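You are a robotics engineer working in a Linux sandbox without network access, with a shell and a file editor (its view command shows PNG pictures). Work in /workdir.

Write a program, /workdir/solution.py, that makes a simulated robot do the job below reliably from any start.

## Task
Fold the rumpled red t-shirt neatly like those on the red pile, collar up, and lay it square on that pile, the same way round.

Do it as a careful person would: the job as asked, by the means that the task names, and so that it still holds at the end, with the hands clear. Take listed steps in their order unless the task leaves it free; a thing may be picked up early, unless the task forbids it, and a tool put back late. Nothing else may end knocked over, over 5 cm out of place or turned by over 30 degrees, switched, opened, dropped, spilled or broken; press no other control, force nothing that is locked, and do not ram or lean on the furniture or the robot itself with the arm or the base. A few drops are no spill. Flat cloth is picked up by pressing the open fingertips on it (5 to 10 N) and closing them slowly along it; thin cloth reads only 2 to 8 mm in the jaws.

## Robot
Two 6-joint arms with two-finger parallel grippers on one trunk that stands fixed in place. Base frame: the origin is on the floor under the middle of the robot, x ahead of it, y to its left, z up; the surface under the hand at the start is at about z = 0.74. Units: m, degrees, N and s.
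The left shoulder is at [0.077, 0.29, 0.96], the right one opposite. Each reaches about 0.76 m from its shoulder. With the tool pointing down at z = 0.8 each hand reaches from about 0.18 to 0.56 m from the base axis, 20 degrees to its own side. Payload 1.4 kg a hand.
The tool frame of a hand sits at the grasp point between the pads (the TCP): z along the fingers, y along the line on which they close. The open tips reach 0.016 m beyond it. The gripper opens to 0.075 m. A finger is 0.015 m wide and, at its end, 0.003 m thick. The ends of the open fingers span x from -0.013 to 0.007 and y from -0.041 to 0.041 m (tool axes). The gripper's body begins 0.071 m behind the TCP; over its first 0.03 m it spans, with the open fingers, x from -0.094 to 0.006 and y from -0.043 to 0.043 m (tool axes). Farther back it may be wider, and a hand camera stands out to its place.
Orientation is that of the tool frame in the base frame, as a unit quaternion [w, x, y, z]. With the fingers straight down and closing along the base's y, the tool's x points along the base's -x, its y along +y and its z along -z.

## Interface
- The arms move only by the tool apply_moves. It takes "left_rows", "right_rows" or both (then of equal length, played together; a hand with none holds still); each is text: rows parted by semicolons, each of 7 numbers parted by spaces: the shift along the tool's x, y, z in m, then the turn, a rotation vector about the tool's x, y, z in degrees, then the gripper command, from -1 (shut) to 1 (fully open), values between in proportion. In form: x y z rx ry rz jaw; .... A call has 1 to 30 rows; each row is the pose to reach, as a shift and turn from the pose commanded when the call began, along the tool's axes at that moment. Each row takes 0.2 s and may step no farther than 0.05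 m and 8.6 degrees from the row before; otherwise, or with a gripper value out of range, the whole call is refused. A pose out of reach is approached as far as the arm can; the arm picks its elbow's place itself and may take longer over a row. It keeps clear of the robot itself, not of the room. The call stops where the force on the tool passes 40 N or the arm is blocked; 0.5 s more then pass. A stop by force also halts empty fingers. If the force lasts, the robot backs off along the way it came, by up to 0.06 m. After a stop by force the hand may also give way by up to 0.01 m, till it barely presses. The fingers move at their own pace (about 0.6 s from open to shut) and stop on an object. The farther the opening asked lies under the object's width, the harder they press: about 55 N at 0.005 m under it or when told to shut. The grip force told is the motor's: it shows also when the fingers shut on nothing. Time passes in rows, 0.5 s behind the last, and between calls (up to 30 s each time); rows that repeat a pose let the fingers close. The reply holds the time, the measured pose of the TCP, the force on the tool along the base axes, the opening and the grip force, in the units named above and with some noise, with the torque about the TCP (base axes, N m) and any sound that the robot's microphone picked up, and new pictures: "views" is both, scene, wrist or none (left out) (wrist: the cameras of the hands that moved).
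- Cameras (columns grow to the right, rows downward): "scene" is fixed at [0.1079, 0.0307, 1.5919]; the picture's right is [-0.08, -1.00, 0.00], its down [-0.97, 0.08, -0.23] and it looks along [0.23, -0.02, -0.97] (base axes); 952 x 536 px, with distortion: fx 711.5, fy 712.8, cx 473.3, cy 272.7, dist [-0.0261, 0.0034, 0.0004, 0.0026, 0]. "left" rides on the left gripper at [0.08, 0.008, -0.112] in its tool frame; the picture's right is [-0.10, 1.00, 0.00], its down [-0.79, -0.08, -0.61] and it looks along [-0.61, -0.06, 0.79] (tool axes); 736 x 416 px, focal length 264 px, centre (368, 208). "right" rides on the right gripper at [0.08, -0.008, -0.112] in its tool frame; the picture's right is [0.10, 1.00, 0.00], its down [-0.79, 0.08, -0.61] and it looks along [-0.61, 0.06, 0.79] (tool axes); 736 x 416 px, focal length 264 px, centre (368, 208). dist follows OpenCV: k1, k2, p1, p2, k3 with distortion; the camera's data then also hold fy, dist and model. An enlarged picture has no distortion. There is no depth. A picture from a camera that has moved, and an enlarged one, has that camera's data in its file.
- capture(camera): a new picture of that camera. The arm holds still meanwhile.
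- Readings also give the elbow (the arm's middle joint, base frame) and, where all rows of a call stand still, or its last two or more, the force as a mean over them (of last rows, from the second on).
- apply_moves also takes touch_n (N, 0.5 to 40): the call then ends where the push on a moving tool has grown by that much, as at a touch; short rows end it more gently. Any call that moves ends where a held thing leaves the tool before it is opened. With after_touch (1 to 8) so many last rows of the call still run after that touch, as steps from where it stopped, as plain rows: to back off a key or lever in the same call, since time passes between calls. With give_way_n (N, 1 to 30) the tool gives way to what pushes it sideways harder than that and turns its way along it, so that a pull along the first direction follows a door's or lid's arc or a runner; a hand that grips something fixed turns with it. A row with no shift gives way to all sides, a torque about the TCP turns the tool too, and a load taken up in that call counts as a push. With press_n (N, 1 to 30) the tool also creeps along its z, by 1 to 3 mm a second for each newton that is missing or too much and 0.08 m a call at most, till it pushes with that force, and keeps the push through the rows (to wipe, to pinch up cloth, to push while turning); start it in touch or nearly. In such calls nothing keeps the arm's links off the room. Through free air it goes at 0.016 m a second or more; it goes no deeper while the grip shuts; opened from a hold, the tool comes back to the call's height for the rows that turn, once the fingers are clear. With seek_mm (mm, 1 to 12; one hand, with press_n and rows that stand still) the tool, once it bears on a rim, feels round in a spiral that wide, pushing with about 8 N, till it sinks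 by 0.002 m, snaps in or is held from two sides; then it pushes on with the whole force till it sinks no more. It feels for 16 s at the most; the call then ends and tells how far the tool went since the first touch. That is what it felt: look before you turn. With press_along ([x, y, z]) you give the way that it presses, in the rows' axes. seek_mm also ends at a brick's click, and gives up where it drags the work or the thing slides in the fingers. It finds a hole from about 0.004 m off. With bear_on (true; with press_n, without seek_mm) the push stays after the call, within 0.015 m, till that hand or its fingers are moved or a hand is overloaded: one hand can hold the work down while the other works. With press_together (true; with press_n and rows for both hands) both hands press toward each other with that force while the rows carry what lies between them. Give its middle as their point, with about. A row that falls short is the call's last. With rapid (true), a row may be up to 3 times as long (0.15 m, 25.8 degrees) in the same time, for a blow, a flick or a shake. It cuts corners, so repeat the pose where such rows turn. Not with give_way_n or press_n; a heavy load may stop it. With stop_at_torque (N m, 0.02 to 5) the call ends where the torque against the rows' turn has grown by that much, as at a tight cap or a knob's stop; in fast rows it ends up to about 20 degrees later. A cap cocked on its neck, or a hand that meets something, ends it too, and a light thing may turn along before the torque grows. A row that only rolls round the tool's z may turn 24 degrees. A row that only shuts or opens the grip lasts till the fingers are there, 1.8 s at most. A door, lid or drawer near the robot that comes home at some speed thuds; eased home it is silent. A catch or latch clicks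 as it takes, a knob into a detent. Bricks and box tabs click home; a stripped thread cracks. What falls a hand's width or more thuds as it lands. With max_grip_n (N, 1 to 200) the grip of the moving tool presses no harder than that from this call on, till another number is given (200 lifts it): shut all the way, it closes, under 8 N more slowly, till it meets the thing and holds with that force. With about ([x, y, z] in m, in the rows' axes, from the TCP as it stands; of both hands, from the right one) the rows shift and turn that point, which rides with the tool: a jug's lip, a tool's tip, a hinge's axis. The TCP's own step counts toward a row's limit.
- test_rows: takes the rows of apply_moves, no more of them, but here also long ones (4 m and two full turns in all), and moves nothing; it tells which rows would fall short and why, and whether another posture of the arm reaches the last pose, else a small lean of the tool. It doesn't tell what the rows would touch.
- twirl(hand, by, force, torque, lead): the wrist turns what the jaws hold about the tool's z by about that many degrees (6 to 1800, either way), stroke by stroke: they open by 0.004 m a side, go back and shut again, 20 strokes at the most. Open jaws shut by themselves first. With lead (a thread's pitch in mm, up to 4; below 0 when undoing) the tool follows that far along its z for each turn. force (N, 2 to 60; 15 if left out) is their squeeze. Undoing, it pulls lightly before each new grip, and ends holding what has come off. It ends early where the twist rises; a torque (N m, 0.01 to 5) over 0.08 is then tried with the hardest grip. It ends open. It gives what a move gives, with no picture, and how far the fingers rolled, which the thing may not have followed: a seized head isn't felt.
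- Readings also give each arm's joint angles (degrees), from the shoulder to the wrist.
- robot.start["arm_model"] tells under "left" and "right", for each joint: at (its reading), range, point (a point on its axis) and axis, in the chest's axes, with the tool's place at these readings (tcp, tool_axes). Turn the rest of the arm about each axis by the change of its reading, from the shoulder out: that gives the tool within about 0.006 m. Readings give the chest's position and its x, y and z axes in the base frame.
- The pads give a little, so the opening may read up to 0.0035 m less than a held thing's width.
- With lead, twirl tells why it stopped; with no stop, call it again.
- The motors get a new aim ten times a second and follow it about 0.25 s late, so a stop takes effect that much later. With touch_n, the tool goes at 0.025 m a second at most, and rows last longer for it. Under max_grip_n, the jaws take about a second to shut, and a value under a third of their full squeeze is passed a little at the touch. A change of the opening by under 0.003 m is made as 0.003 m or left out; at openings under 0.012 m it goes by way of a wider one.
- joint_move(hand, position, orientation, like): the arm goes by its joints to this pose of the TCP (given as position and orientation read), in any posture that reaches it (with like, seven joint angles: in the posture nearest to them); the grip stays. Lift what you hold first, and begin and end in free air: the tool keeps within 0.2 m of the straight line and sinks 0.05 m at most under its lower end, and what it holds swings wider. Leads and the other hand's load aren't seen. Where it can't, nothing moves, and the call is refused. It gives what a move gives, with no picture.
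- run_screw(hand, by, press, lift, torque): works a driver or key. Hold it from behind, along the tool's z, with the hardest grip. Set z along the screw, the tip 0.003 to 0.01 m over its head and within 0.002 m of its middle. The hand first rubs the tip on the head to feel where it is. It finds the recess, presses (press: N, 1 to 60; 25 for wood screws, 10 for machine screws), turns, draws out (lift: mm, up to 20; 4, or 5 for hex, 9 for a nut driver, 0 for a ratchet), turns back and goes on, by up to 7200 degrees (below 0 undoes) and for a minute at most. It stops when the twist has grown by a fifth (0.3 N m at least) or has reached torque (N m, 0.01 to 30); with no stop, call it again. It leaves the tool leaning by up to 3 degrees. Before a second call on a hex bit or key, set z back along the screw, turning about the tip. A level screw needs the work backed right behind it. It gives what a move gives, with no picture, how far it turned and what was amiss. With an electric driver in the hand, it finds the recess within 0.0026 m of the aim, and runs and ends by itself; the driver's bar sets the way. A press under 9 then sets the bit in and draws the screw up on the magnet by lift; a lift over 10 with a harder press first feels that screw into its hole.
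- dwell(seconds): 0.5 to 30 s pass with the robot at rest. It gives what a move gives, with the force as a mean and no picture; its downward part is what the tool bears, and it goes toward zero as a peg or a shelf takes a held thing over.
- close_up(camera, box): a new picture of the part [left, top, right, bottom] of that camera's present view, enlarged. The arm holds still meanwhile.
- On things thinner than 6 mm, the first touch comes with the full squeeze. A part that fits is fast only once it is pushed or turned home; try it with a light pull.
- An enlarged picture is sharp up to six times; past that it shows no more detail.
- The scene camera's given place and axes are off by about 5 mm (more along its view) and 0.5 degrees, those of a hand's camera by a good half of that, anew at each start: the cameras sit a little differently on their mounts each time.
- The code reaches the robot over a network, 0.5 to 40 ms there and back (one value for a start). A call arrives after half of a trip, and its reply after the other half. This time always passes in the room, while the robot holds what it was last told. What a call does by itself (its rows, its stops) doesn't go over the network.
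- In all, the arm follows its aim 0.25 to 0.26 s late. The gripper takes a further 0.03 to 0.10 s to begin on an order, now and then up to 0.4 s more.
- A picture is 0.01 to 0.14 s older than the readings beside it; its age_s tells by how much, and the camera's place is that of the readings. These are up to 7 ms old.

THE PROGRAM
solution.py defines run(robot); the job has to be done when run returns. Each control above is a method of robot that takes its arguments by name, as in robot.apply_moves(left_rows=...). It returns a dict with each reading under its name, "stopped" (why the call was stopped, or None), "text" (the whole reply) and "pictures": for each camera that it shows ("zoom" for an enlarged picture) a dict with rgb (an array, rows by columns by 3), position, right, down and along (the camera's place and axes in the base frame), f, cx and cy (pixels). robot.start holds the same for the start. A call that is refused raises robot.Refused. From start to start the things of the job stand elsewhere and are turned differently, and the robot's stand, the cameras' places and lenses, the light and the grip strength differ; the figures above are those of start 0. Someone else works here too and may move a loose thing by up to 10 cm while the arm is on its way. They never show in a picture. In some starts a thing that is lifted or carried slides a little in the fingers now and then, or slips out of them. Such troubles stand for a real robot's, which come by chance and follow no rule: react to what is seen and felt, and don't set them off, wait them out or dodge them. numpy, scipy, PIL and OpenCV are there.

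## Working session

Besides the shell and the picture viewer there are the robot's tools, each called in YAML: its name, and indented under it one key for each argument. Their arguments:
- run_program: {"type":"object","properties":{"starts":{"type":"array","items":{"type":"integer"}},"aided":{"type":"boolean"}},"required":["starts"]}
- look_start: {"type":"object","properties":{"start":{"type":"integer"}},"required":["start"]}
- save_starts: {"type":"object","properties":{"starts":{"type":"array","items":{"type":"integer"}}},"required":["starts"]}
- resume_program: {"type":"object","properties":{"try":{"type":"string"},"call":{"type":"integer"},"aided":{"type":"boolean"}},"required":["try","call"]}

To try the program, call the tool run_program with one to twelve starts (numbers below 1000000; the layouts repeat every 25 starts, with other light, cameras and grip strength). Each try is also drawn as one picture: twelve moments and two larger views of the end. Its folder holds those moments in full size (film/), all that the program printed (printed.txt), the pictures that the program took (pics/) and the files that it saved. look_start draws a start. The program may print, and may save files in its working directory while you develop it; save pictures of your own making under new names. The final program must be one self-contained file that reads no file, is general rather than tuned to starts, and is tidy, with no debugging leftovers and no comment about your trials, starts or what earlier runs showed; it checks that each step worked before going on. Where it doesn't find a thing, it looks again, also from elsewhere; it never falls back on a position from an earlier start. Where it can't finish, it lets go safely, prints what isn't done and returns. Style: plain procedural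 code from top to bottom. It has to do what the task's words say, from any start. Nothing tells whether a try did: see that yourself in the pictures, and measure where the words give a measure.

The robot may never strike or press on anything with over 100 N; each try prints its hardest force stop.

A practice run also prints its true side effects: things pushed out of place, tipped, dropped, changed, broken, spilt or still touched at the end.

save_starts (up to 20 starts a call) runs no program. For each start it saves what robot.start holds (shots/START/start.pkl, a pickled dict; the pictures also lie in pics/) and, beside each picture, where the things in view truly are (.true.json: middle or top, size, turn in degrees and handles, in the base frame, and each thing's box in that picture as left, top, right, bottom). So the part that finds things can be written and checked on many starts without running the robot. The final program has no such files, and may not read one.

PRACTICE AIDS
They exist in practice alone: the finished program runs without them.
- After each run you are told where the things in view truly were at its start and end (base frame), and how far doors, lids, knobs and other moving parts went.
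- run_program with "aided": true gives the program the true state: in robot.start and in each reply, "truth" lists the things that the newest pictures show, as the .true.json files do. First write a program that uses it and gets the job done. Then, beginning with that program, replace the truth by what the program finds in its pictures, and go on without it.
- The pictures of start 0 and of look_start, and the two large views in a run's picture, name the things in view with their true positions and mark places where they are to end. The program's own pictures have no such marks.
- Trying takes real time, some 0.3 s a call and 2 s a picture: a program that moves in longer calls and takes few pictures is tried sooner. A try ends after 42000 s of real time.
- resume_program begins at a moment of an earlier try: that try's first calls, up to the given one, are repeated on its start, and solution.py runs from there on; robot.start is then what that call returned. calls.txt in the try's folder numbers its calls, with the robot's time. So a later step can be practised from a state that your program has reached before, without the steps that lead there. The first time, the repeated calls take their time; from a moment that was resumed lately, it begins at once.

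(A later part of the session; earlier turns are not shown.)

View /workdir/pics/a.png

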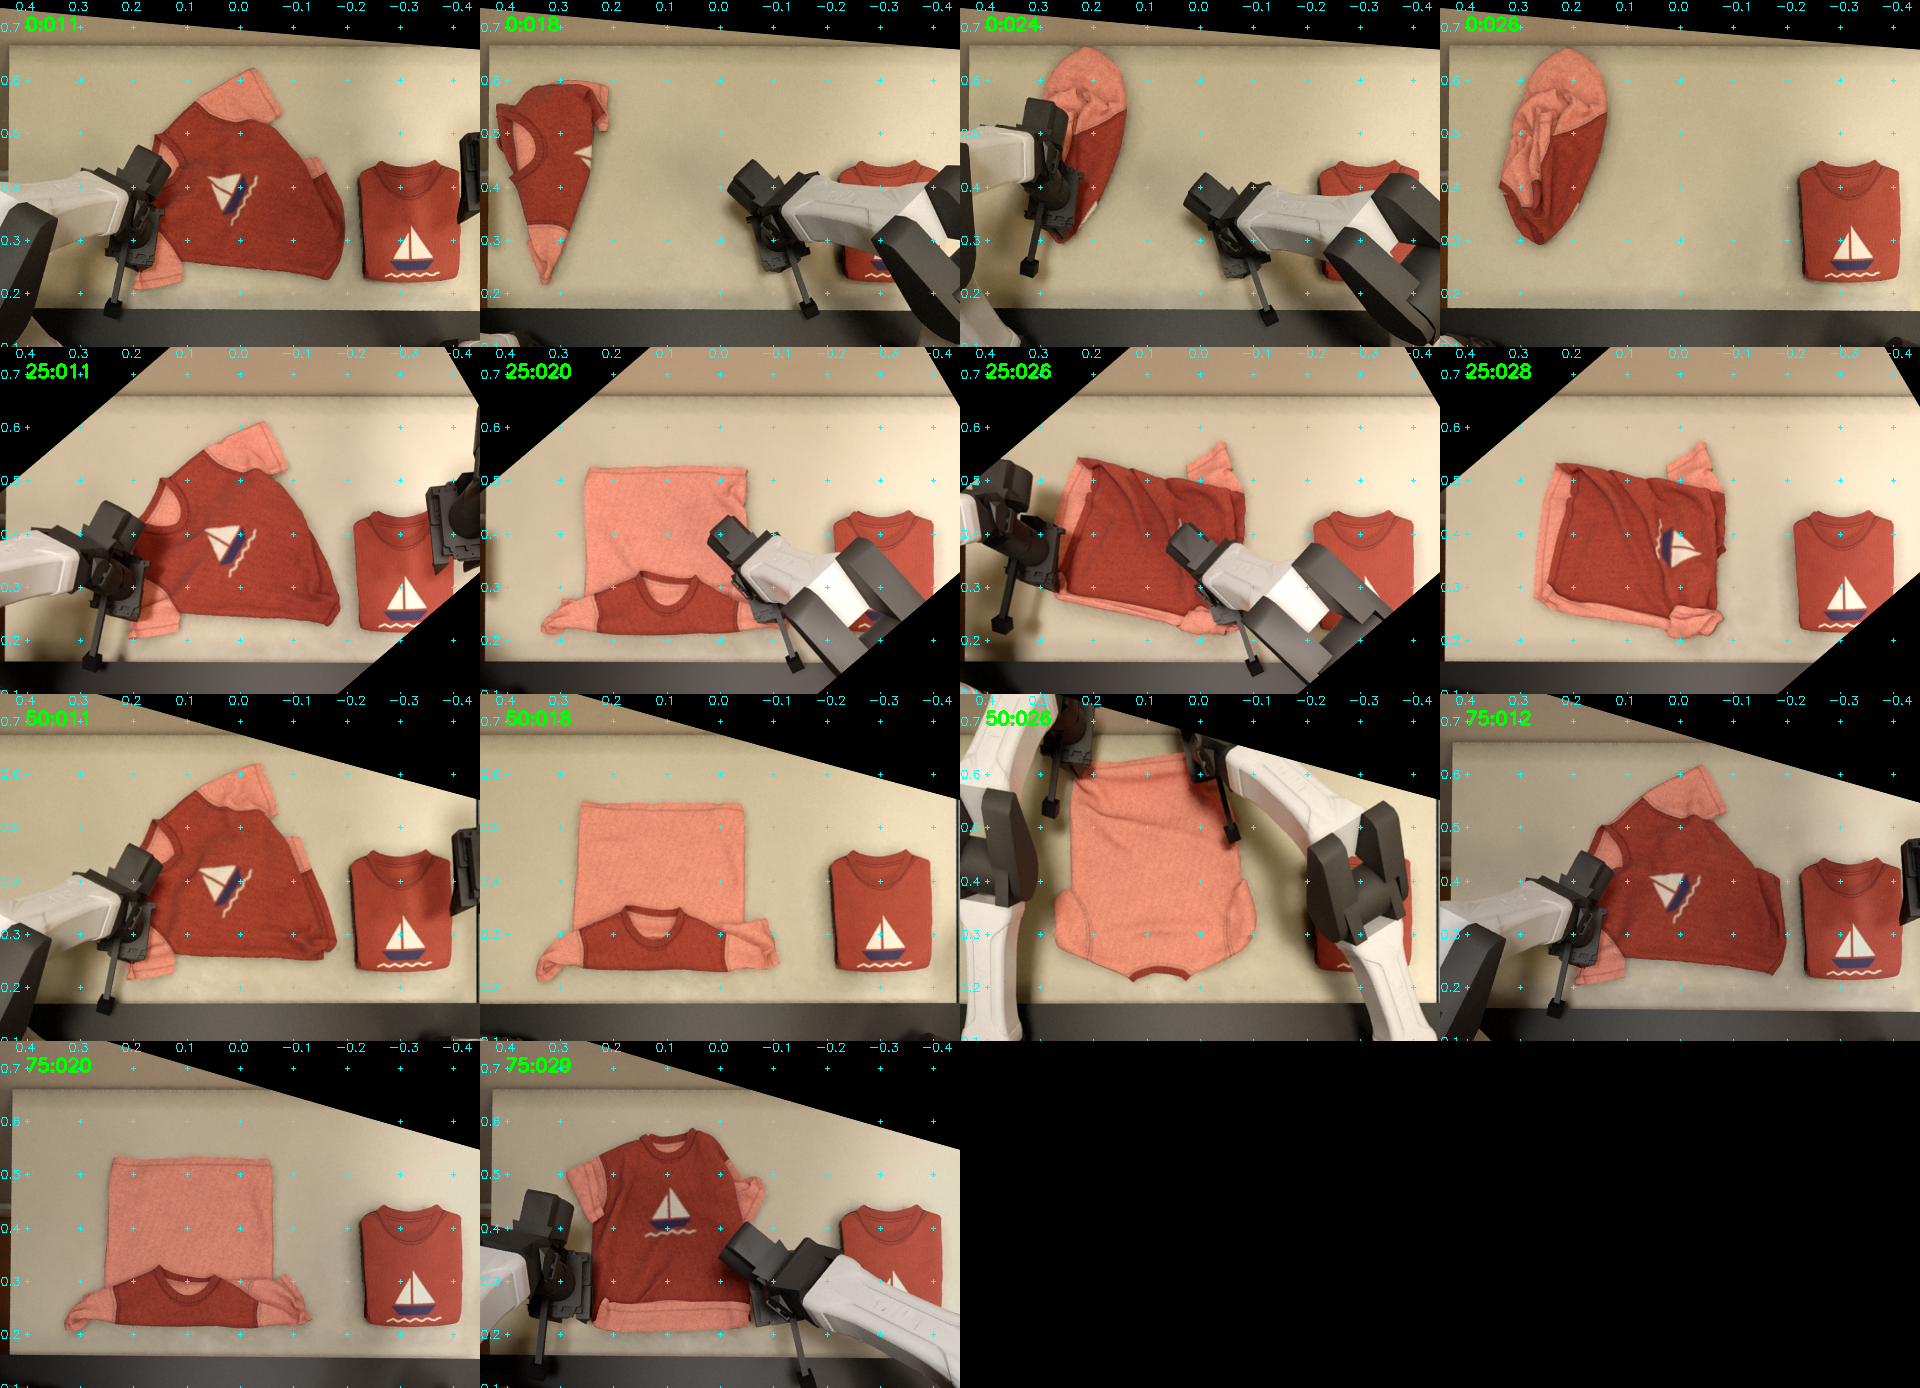

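```bash
cd /workdir; ls; ls dev runs; cat dev/lib.py; cat dev/u.py; cat dev/sheet.py; cat solution.py
```

```text
dev
pics
runs
shots
solution.py
start0
dev:
__pycache__
lib.py
sheet.py
u.py

runs:
002_start1
004_start0
005_start0
006_start0
006_start100
006_start125
006_start25
006_start50
006_start75
007_start0
008_start0
008_start100
008_start125
008_start150
008_start175
008_start25
008_start50
008_start75
009_start0
009_start25
009_start50
009_start75
010_start0
010_start25
010_start50
010_start75
011_start0
011_start25
011_start50
011_start75
import numpy as np, time, json, cv2
from scipy.spatial.transform import Rotation as Rot, Slerp
HANDS=('left','right')
BASE={'left':np.array([0.06,0.3,0.96]),'right':np.array([0.06,-0.3,0.96])}
SIDE={'left':1,'right':-1}
TABLE=0.74
S={}
import builtins
def print(*a):
    with open('log.txt','a') as f: builtins.print(*a,file=f)
def unit(v):
    v=np.asarray(v,float); return v/(np.linalg.norm(v)+1e-12)
def ik(hand,p,R):
    w=np.asarray(p)-R@np.array([0.044,0,0.1665])-BASE[hand]
    az=np.arctan2(w[1],w[0]); e=np.array([np.cos(az),np.sin(az),0]); n=np.array([-e[1],e[0],0])
    z=R[:,2]; pitch=np.arctan2(z@e,z[2])%(2*np.pi)
    d=np.array([np.sin(pitch),np.cos(pitch)])
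    q=np.array([w@e-0.02,w[2]])-0.0738*d; L=np.hypot(*q)
    a,b=0.264,0.2522
    c=np.clip((L*L-a*a-b*b)/(2*a*b),-1,1); el=np.arccos(c)
    j2=np.arctan2(q[0],q[1])-np.arctan2(b*np.sin(el),a+b*np.cos(el))
    j4=el+np.radians(13.76); j5=pitch-j2-j4
    j6=np.arcsin(z@n)
    ax=-(e*np.cos(pitch)-np.array([0,0,1])*np.sin(pitch))
    j7=np.arctan2(-(R[:,1]@ax),-(R[:,0]@ax))
    s=SIDE[hand]
    return np.degrees([-s*az,j2,j4,j5,np.pi/2+s*j6,s*j7]),L
LO=np.array([-148,-88,20,-88,2,-118]);HI=np.array([173,118,175,88,178,118])
def margin(hand,p,R):
    j,L=ik(hand,p,R); return min((j-LO).min(),(HI-j).min(),(0.512-L)*500)
def ori(yaw=0,tilt=0,toward=None):
    "yaw: heading of -x tool; tilt: lean of fingertips toward heading 'toward'"
    if toward is None: toward=yaw
    t=np.radians(toward)
    return (Rot.from_rotvec(np.radians(tilt)*np.array([np.sin(t),-np.cos(t),0]))*Rot.from_euler('z',yaw,degrees=True)).as_matrix()@np.diag([-1.,1,-1])
def meas(r,h):
    q=r[h+'_orientation']; return np.array(r[h+'_position']),Rot.from_quat([q[1],q[2],q[3],q[0]]).as_matrix()
def init(robot):
    S['robot']=robot; S['r']=robot.start; S['t0']=time.time()
    if 'left_position' not in S['r']: S['r']=robot.dwell(seconds=0.5)
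    for h in HANDS:
        w=S['r'][h+'_width']
        S[h]=[*meas(S['r'],h), -1 if S['r'][h+'_grasp_force']>5 else min(1,w/0.0375-1)]
def sync(h): S[h][:2]=meas(S['r'],h)
def log(tag=''):
    r=S['r']; s=f"[{time.time()-S['t0']:.0f}] t={r['time_s']} {tag} "
    for h in HANDS:
        p,R=meas(r,h)
        s+=f"| {h[0]} {p.round(3)} e={((p-S[h][0])*1000).round()} {np.degrees(Rot.from_matrix(R@S[h][1].T).magnitude()):.1f} F={r[h+'_contact_force']} w={r[h+'_width']} "
    print(s, r['stopped'] or '')
def truth(r=None):
    for t in (r or S['r']).get('truth',[]):
        if t['name']=='red t-shirt': print('   truth',{k:t[k] for k in ('own_corners','neck','lies_open','top_z') if k in t}); return t
def play(paths,**kw):
    n=len(next(iter(paths.values())))
    for i in range(0,n,30):
        a={}
        for h,P in paths.items():
            p0,R0,_=S[h]
            a[h+'_rows']=';'.join(' '.join(f'{v:.5f}' for v in [*(R0.T@(p-p0)),*np.degrees(Rot.from_matrix(R0.T@R).as_rotvec()),j]) for p,R,j in P[i:i+30])
        r=S['r']=S['robot'].apply_moves(**a,**kw)
        for h,P in paths.items(): S[h]=list(P[i:i+30][-1])
        log(str(kw) if kw else '')
        extra=[l for l in r['text'].split('\n') if not l.startswith(('time_s','left_','right_','chest','left joints','right joints'))]
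        if extra: print('     ',extra)
        if r['stopped'] or 'press_n' in kw:
            for h in paths: sync(h)
        if r['stopped'] or 'out of reach' in r['text']:
            snap(); raise SystemExit
    return r
def seg(cur,tg,step=0.04,n=None,turn=8):
    tg={h:[np.array(t[0],float) if t[0] is not None else cur[h][0], t[1] if len(t)>1 and t[1] is not None else cur[h][1], t[2] if len(t)>2 and t[2] is not None else cur[h][2]] for h,t in tg.items()}
    N=n or 1
    for h,t in tg.items():
        N=max(N,int(np.ceil(np.linalg.norm(t[0]-cur[h][0])/step)),int(np.ceil(np.degrees(Rot.from_matrix(cur[h][1].T@t[1]).magnitude())/turn)))
        if margin(h,t[0],t[1])<0: print('   !! reach',h,t[0],ik(h,t[0],t[1]))
    out={}
    for h,t in tg.items():
        p0,R0,j0=cur[h]; rv=Rot.from_matrix(R0.T@t[1]).as_rotvec()
        out[h]=[(p0+(t[0]-p0)*k/N,R0@Rot.from_rotvec(rv*k/N).as_matrix(),j0+(t[2]-j0)*k/N) for k in range(1,N+1)]
    return out
def go(*legs,**kw):
    "each leg: dict(left=(p,R,jaw),right=...,step=,n=)"
    hs=[h for h in HANDS if any(h in l for l in legs)]
    cur={h:S[h] for h in hs}; paths={h:[] for h in hs}
    for l in legs:
        o=seg(cur,{h:l.get(h,(None,)) for h in hs},l.get('step',0.045),l.get('n'),l.get('turn',8))
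        for h in hs: paths[h]+=o[h]; cur[h]=o[h][-1]
    return play(paths,**kw)
def jaw(w): return w/0.0375-1
PARK={'left':([0.2,0.56,1.0],ori(30)),'right':([0.2,-0.56,1.0],ori(-30))}
def park(*hs): go({h:PARK[h] for h in hs or HANDS})
def snap(c='scene'):
    r=S['robot'].capture(camera=c); truth(r); return r['pictures'][c]
import os,re
def which(): return int(re.search(r'start(\d+)',os.getcwd()).group(1))

def pinch(tg,w=0.03,z0=0.756,mode=0,want=0.004,pre=()):
    "tg: hand->(xy,R)"
    go(*pre,{h:([*xy,0.83],R,jaw(w)) for h,(xy,R) in tg.items()},{h:([*xy,0.77],) for h,(xy,R) in tg.items()},{h:([*xy,z0],) for h,(xy,R) in tg.items()})
    for k in range(4):
        e={h:meas(S['r'],h)[0][2]-S[h][0][2] for h in tg}
        F={h:S['r'][h+'_contact_force'][2] for h in tg}
        leg={h:(S[h][0]+[0,0,min(0.004,(F[h]-10)/2000)],) for h in tg}
        if min(F.values())>6: break
        go(leg)
    if mode==0: go({h:(leg[h][0],None,-1) for h in tg},dict({h:(None,) for h in tg},n=1))
    else: go(leg,{h:(None,None,-1) for h in tg})
def auto(h,p,yaw=None,least=0,m=6):
    p=np.array(p,float); az=np.degrees(np.arctan2(*(p-BASE[h])[1::-1]))
    if yaw is None: yaw=az
    best=max(range(least,95,5),key=lambda t:min(m,margin(h,p,ori(yaw,t)))-t*1e-3)
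    return (p,ori(yaw,best))
END=dict(left=([0.2,0.56,1.0],ori(30)),right=([0.22,-0.36,1.05],ori(-20,40)))

def both(x,z,d,y=0.08,least=0,dx=0,dz=0,yl=-10,yr=10,**k):
    return dict(left=auto('left',[x+dx,y+d/2,z+dz],yl,least),right=auto('right',[x,y-d/2,z],yr,least),**k)
def look():
    r=S['robot'].capture(camera='scene'); t=truth(r); return np.array(t['own_corners'])[:,:2],np.array(t['neck'])[:2],np.array(t['centre'])[:2]
def rel(end=END,w=0.04,hs=None):
    hs=hs or list(end)
    go({h:(S[h][0]+[0,0,0.003],None,jaw(w)) for h in hs},{h:(S[h][0]+[0,0,0.006],) for h in hs},{h:(S[h][0]+[0,0,0.05],) for h in hs},end)
def pinch(tg,w=0.03,z0=0.756,pre=()):
    go(*pre,{h:([*xy,0.81],R,jaw(w)) for h,(xy,R) in tg.items()},{h:([*xy,z0+0.015],) for h,(xy,R) in tg.items()},{h:([*xy,z0],) for h,(xy,R) in tg.items()})
    for k in range(4):
        F={h:S['r'][h+'_contact_force'][2] for h in tg}
        leg={h:(S[h][0]+[0,0,min(0.004,(F[h]-11)/2000)],) for h in tg}
        if min(F.values())>6: break
        go(leg)
    go({h:(leg[h][0]+0.002*S[h][1][:,0]*[1,1,0],None,-1) for h in tg},{h:(leg[h][0],) for h in tg},{h:(leg[h][0]+[0,0,0.002],) for h in tg})
def at(h,xy,yaw=None,least=0): return (np.array(xy),auto(h,[*xy,0.81],yaw,least)[1])
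def up(*hs,dz=0.045): return {h:(S[h][0]+[0,0,dz],) for h in hs or HANDS}
import numpy as np, cv2, json, pickle, glob, os
def load(path):
    d=json.load(open(path[:-4]+'.json'))
    for k in ('position','right','down','along','dist'):
        if k in d: d[k]=np.array(d[k],float)
    d['rgb']=cv2.imread(path)[:,:,::-1].copy()
    return d
def start(s): return pickle.load(open(f'/workdir/shots/{s}/start.pkl','rb'))
def proj(c,P):
    P=np.asarray(P,float)-c['position']
    z=np.maximum(P@c['along'],1e-3);x=P@c['right']/z;y=P@c['down']/z
    if 'dist' in c:
        k1,k2,p1,p2,k3=c['dist'];r=x*x+y*y;g=1+k1*r+k2*r*r+k3*r**3
        x,y=x*g+2*p1*x*y+p2*(r+2*x*x),y*g+p1*(r+2*y*y)+2*p2*x*y
    return np.stack([c['f']*x+c['cx'],c.get('fy',c['f'])*y+c['cy']],-1)
def top(c,z=0.74,x=(0,0.95),y=(-0.7,0.7),res=0.002,grid=True):
    X,Y=np.meshgrid(np.arange(x[1],x[0],-res),np.arange(y[1],y[0],-res),indexing='ij')
    uv=proj(c,np.stack([X,Y,X*0+z],-1)).astype(np.float32)
    im=cv2.remap(c['rgb'][:,:,::-1].copy(),uv[...,0],uv[...,1],cv2.INTER_LINEAR)
    if grid:
        for gx in np.arange(np.ceil(x[0]*10),x[1]*10+.01)/10:
            r=int(round((x[1]-gx)/res)); cv2.putText(im,f'{gx:.1f}',(0,r+4),0,0.4,(255,255,0))
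            for gy in np.arange(np.ceil(y[0]*10),y[1]*10+.01)/10:
                q=int(round((y[1]-gy)/res)); cv2.drawMarker(im,(q,r),(255,255,0),0,5)
                cv2.putText(im,f'{gy:.1f}',(q-12,10),0,0.4,(255,255,0))
    return im
def tile(ims,n,path):
    h=max(i.shape[0] for i in ims);w=max(i.shape[1] for i in ims)
    ims=[cv2.copyMakeBorder(i,0,h-i.shape[0],0,w-i.shape[1],0) for i in ims]
    while len(ims)%n: ims.append(ims[0]*0)
    cv2.imwrite(path,np.vstack([np.hstack(ims[i:i+n]) for i in range(0,len(ims),n)]))
import sys; sys.path.insert(0,'/workdir/dev')
from u import *
# sheet.py runglob [pattern] [cols] [width] [slice]
runs=sorted(glob.glob(f'/workdir/runs/{sys.argv[1]}'),key=lambda s:(len(s),s))
pat=sys.argv[2] if len(sys.argv)>2 else '*'
n=int(sys.argv[3]) if len(sys.argv)>3 else 3
W=int(sys.argv[4]) if len(sys.argv)>4 else 600
sl=sys.argv[5] if len(sys.argv)>5 else ':'
ims=[]
for run in runs:
  fs=[f for f in sorted(glob.glob(f'{run}/pics/*{pat.replace("top","scene")}.png')) if not os.path.basename(f).startswith('000')]
  for f in eval(f'fs[{sl}]'):
    if pat=='top': im=top(load(f),x=(0.1,0.75),y=(-0.45,0.45),res=0.9/W)
    else: im=cv2.imread(f); im=cv2.resize(im,(W,int(W*im.shape[0]/im.shape[1])),interpolation=cv2.INTER_AREA)
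    cv2.putText(im,run.split('start')[-1]+':'+os.path.basename(f)[:3],(25,30),0,0.6,(0,255,0),2); ims.append(im)
tile(ims,n,'/workdir/pics/a.png')
import sys; sys.path.insert(0,'/workdir/dev')
from lib import *
from lib import print
def run(robot):
    init(robot); v=which()//25
    hem=(0.297,-0.046)
    pinch(dict(right=(hem,ori(55,0))),0.03,z0=0.759,pre=[dict(left=([0.27,0.3,0.9],ori(0)),right=([*hem,0.9],ori(55,0)))])
    go(dict(right=([hem[0],hem[1]-0.02,0.845],)),dict(right=auto('right',[0.30,-0.24,0.86],15)))
    c,n,m=look()
    cuff=c[3]+[0.025,-0.028]
    pinch(dict(left=(cuff,ori(0,0))),0.03,z0=0.757)
    d=0.38; k=dict(y=0.0)
    go(dict(left=([*cuff,0.845],)),both(0.42,1.1,0.35,**k),both(0.58,1.15,d,dz=0.04,**k),both(0.54,1.07,d,dz=0.04,**k),both(0.37,0.88,d,dz=0.02,**k),both(0.27,0.80,d,dx=-0.03,dz=-0.02,**k))
    rel(dict(right=([0.3,-0.33,0.93],ori(0)))); c,n,m=look()
    pr=c[2]+0.028*unit(m-c[2])
    pinch(dict(right=at('right',pr)))
    d=[0.42,0.44][v%2]; k=dict(y=0.12)
    go(up('right'),both(0.45,1.0,d-0.03,dx=-0.06,**k),both(0.55,1.16,d,**k),both(0.58,1.13,d,n=3,**k),both(0.53,1.04,d,**k),both(0.34,0.85,d,**k),both(0.24,0.775,d,**k))
    if v<2:
        rel(dict(left=([0.27,0.42,0.9],ori(0)))); c,n,m=look()
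        pl=c[1]+0.033*unit(m-c[1])
        pinch(dict(left=at('left',pl)))
        d=[0.32,0.35][v]; k=dict(y=0.1)
        go(up(),both(0.4,1.0,0.27,dx=0.12,**k),both(0.56,1.23,d,dz=-0.07,**k),both(0.59,1.22,d,dz=-0.07,n=3,**k),both(0.54,1.13,d,dz=-0.07,**k),both(0.35,0.93,d,dz=-0.07,**k),both(0.23,0.77,d,dx=0.07,**k))
        look()
    else:
        rel(); c,n,m=look()
        pl=c[0]+0.033*unit(m-c[0]); pr=c[1]+0.033*unit(m-c[1])
        pinch(dict(left=at('left',pl,-10),right=at('right',pr,10)))
        d=np.linalg.norm(pl-pr)-0.015; k=dict(y=0.1)
        if v==2: go(up(),both(0.4,1.0,d,**k),both(0.29,1.21,d,**k),both(0.24,1.19,d,n=4,**k),both(0.25,1.14,d,**k),both(0.42,0.96,d,**k),both(0.58,0.79,d,**k),both(0.61,0.77,d,**k))
        else: go(up(),both(0.5,1.0,d,**k),both(0.56,1.21,d,**k),both(0.6,1.19,d,n=4,**k),both(0.59,1.14,d,**k),both(0.42,0.96,d,**k),both(0.26,0.79,d,**k),both(0.23,0.77,d,**k))
    rel(); look()
```

View /workdir/start0/pics/000_scene.png

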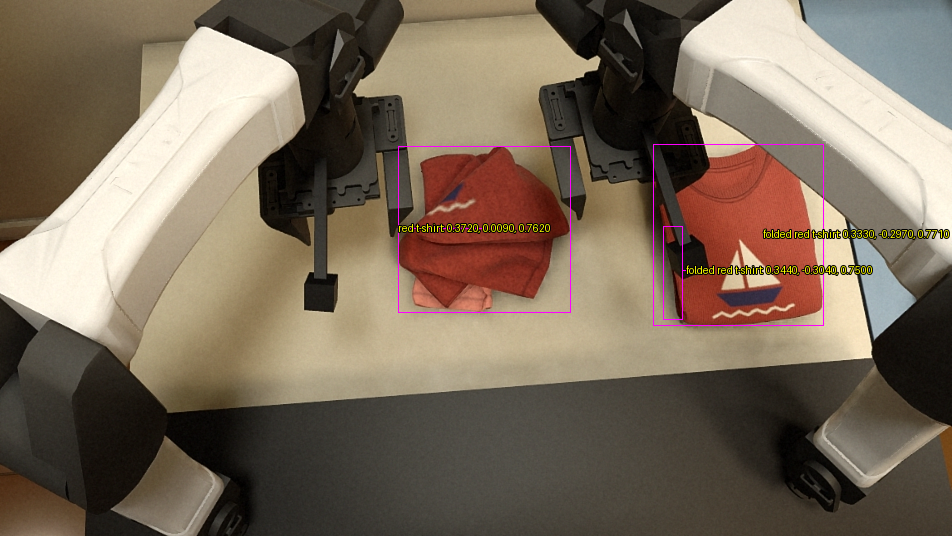

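```bash
cd /workdir; python3 dev/sheet.py '011_*' top 4 480 :; cat runs/011_start0/log.txt | cut -c1-260
```

```text
[16] t=2.8  | l [0.27  0.299 0.9  ] e=[ 0. -1.  0.] 0.3 F=[2.3, 0.2, 0.3] w=0.075 | r [ 0.295 -0.047  0.762] e=[-2. -1.  3.] 0.4 F=[-0.3, 1.5, 7.5] w=0.0296  
[47] t=3.9  | l [0.27  0.299 0.9  ] e=[ 0. -1.  0.] 0.3 F=[2.6, -0.1, 0.6] w=0.075 | r [ 0.294 -0.048  0.762] e=[-3. -2.  3.] 0.8 F=[-2.4, -2.4, 6.5] w=0.0027  
[99] t=6.0  | l [0.27  0.299 0.9  ] e=[ 0. -1.  0.] 0.3 F=[1.5, 0.1, -0.2] w=0.075 | r [ 0.297 -0.238  0.86 ] e=[-3.  2. -0.] 0.2 F=[5.1, 2.4, -0.5] w=0.0025  
   truth {'own_corners': [[0.29, -0.205, 0.76], [0.295, -0.135, 0.742], [0.426, -0.046, 0.741], [0.252, 0.055, 0.742]], 'neck': [0.386, 0.046, 0.744], 'lies_open': 0.33, 'top_z': 0.854}
[151] t=8.4  | l [0.276 0.028 0.76 ] e=[-1.  2.  3.] 0.6 F=[-1.4, 1.4, 11.8] w=0.03 | r [ 0.296 -0.239  0.86 ] e=[-4.  1. -0.] 0.1 F=[0.5, 0.4, -1.2] w=0.0025  
[182] t=9.5  | l [0.275 0.026 0.761] e=[-2. -1.  1.] 0.9 F=[-3.8, 3.8, 2.9] w=0.0034 | r [ 0.296 -0.239  0.86 ] e=[-4.  1. -0.] 0.1 F=[0.5, 0.6, -1.8] w=0.0025  
[315] t=16.0  | l [0.24  0.188 0.781] e=[ 0. -3.  1.] 0.8 F=[4.0, -2.3, -2.9] w=0.0034 | r [ 0.27  -0.189  0.801] e=[1. 1. 1.] 0.5 F=[4.0, 1.9, -0.9] w=0.0027  
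[352] t=17.9  | l [0.24  0.188 0.781] e=[-0. -2.  1.] 0.5 F=[-0.2, -1.1, -0.8] w=0.0034 | r [ 0.298 -0.332  0.927] e=[-3. -2. -3.] 0.3 F=[1.2, 0.6, -1.8] w=0.0395  
   truth {'own_corners': [[0.33, -0.122, 0.742], [0.428, -0.149, 0.751], [0.62, -0.003, 0.748], [0.217, 0.205, 0.755]], 'neck': [0.449, 0.185, 0.742], 'lies_open': 0.73, 'top_z': 0.777}
[426] t=21.6  | l [0.24  0.189 0.781] e=[-0. -1.  1.] 0.5 F=[-1.1, 0.5, 0.1] w=0.0034 | r [0.6   0.004 0.762] e=[8. 3. 6.] 1.9 F=[-9.4, -4.7, 6.4] w=0.0304  
[449] t=22.7  | l [0.24  0.189 0.781] e=[-1. -1.  1.] 0.5 F=[-0.1, 0.1, -0.1] w=0.0034 | r [0.6   0.006 0.762] e=[8. 5. 6.] 2.4 F=[5.8, 3.8, 3.4] w=0.0009  
[576] t=29.3  | l [0.309 0.328 0.824] e=[ 3. -2. -1.] 0.3 F=[2.1, 0.5, -0.8] w=0.0034 | r [ 0.309 -0.092  0.826] e=[ 2. -2.  1.] 0.4 F=[4.0, 3.2, -1.7] w=0.0009  
[598] t=30.2  | l [0.242 0.327 0.776] e=[ 2. -3.  1.] 0.4 F=[4.4, -1.0, -3.2] w=0.0034 | r [ 0.241 -0.09   0.774] e=[ 1. -0. -1.] 0.3 F=[1.3, 1.7, 0.8] w=0.0009  
[617] t=31.9  | l [0.269 0.419 0.899] e=[-1. -1. -1.] 0.4 F=[-3.9, -2.5, 0.2] w=0.0405 | r [ 0.241 -0.091  0.774] e=[ 1. -1. -1.] 0.3 F=[1.6, 1.5, -0.7] w=0.0009  
   truth {'own_corners': [[0.528, 0.37, 0.761], [0.473, 0.344, 0.743], [0.593, 0.233, 0.744], [0.228, 0.348, 0.748]], 'neck': [0.46, 0.393, 0.773], 'lies_open': 0.32, 'top_z': 0.798}
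[640] t=34.1  | l [0.45  0.318 0.763] e=[-2. -0.  7.] 0.3 F=[-3.4, 0.6, 12.0] w=0.0304 | r [ 0.24  -0.091  0.774] e=[ 1. -1. -1.] 0.3 F=[0.8, 0.9, -0.6] w=0.0009  
[677] t=35.2  | l [0.448 0.321 0.763] e=[-4.  3.  5.] 1.0 F=[-2.6, 0.2, 5.7] w=0.0025 | r [ 0.24  -0.091  0.774] e=[ 1. -1. -1.] 0.3 F=[0.7, 0.3, -1.0] w=0.0009  
[794] t=41.8  | l [0.352 0.258 0.863] e=[ 2. -2.  3.] 0.2 F=[1.1, 0.1, 2.1] w=0.0023 | r [ 0.353 -0.06   0.929] e=[ 3.  0. -1.] 0.4 F=[-0.6, -1.8, 1.5] w=0.0009  
[824] t=43.3  | l [0.304 0.259 0.772] e=[ 4. -1.  2.] 0.4 F=[0.4, 0.6, 3.5] w=0.0023 | r [ 0.23  -0.059  0.768] e=[-0.  1. -2.] 0.2 F=[-0.5, 1.1, 1.2] w=0.0009  
   truth {'own_corners': [[0.606, 0.268, 0.742], [0.565, 0.208, 0.742], [0.506, 0.247, 0.788], [0.406, 0.24, 0.741]], 'neck': [0.386, 0.332, 0.771], 'lies_open': 0.32, 'top_z': 0.815}
[865] t=46.5  | l [0.2   0.561 1.002] e=[0. 1. 2.] 0.5 F=[0.1, 0.4, 0.1] w=0.0403 | r [ 0.221 -0.363  1.052] e=[ 1. -3.  2.] 0.4 F=[-0.3, 1.1, -0.7] w=0.0401  
   truth {'own_corners': [[0.605, 0.267, 0.742], [0.562, 0.208, 0.742], [0.507, 0.249, 0.785], [0.403, 0.244, 0.741]], 'neck': [0.392, 0.344, 0.767], 'lies_open': 0.34, 'top_z': 0.811}
```

View /workdir/pics/a.png

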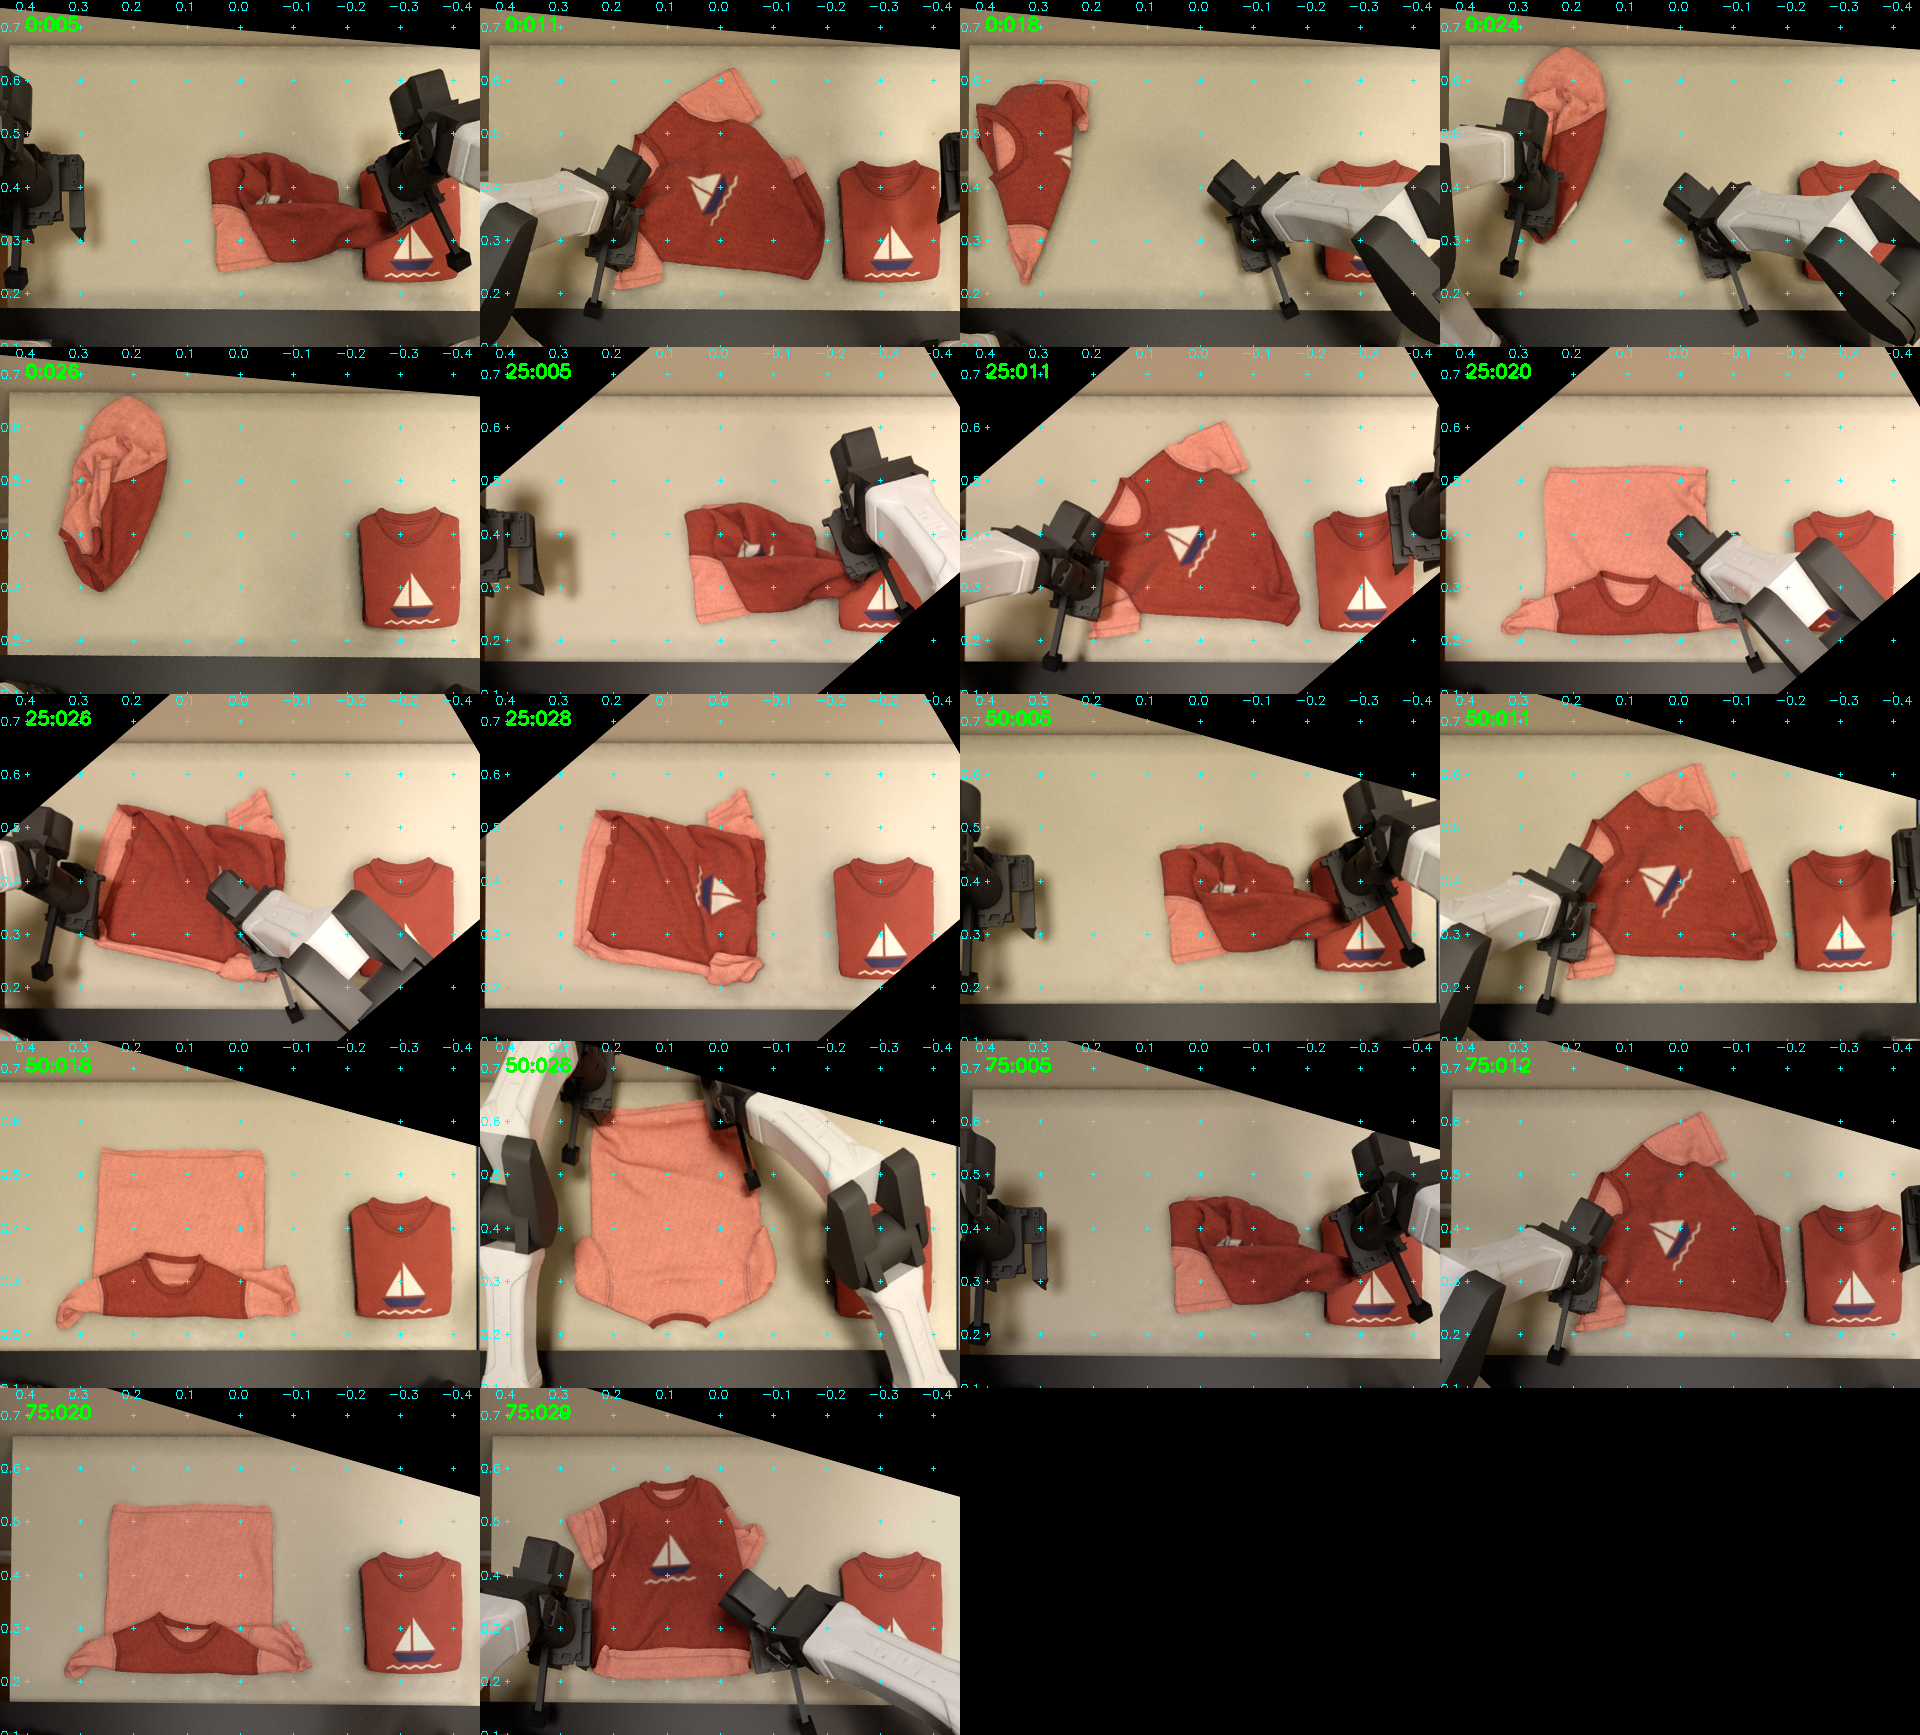

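```bash
cd /workdir; python3 dev/sheet.py '0[01][90]_*' top 4 480 -2:; ls runs/009_start0 runs/011_start50; cat runs/011_start50/calls.txt | cut -c1-100; tail -12 runs/009_start0/solution.py 2>/dev/null
```

```text
runs/009_start0:
calls.txt
film
film.png
log.txt
pics
printed.txt
solution.py

runs/011_start50:
calls.txt
film
film.png
log.txt
pics
printed.txt
solution.py
1 2.8 s apply_moves
2 3.9 s apply_moves
3 6.1 s apply_moves
4 6.1 s capture
5 8.6 s apply_moves
6 9.7 s apply_moves
7 16.2 s apply_moves
8 18.2 s apply_moves
9 18.2 s capture
10 21.7 s apply_moves
11 22.9 s apply_moves
12 29.4 s apply_moves
13 30.4 s apply_moves
14 33.1 s apply_moves
15 33.1 s capture
16 37.0 s apply_moves
17 38.5 s apply_moves
18 39.6 s apply_moves
19 46.4 s apply_moves
20 47.6 s apply_moves
21 47.6 s capture
    go(both(0.58,1.17,d,n=4,**k),both(0.53,1.03,d,**k),both(0.39,0.85,d,**k),both(0.28,0.77,d,dx=-0.04))
    rel(); c,n=look(robot)
    a=unit(c[2]-c[1]); b=np.array([a[1],-a[0]])
    ang=np.radians(14); a,b=a*np.cos(ang)-b*np.sin(ang),b*np.cos(ang)+a*np.sin(ang)
    pr=c[1]+0.028*a-0.02*b
    pl=c[2]-0.005*a-0.035*b if v!=1 else c[1]+0.355*a-0.03*b
    print(pl,pr)
    pinch(dict(left=(pl,auto('left',[*pl,0.83],0)[1]),right=(pr,auto('right',[*pr,0.83],15)[1])),0.03,z0=0.757)
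    d=0.38 if v!=1 else np.linalg.norm(pl-pr)
    k=dict(dz=0.04 if v!=1 else 0)
    go({h:(S[h][0]+[-0.01,0,0.05],) for h in HANDS},both(0.5,1.1,d-0.02),both(0.55,1.22,d,**k),both(0.58,1.17,d,n=4,**k),both(0.53,1.03,d,**k),both(0.39,0.85,d,**k),both(0.27,0.77,d,dx=-k['dz']))
    rel(); c,n=look(robot)
```

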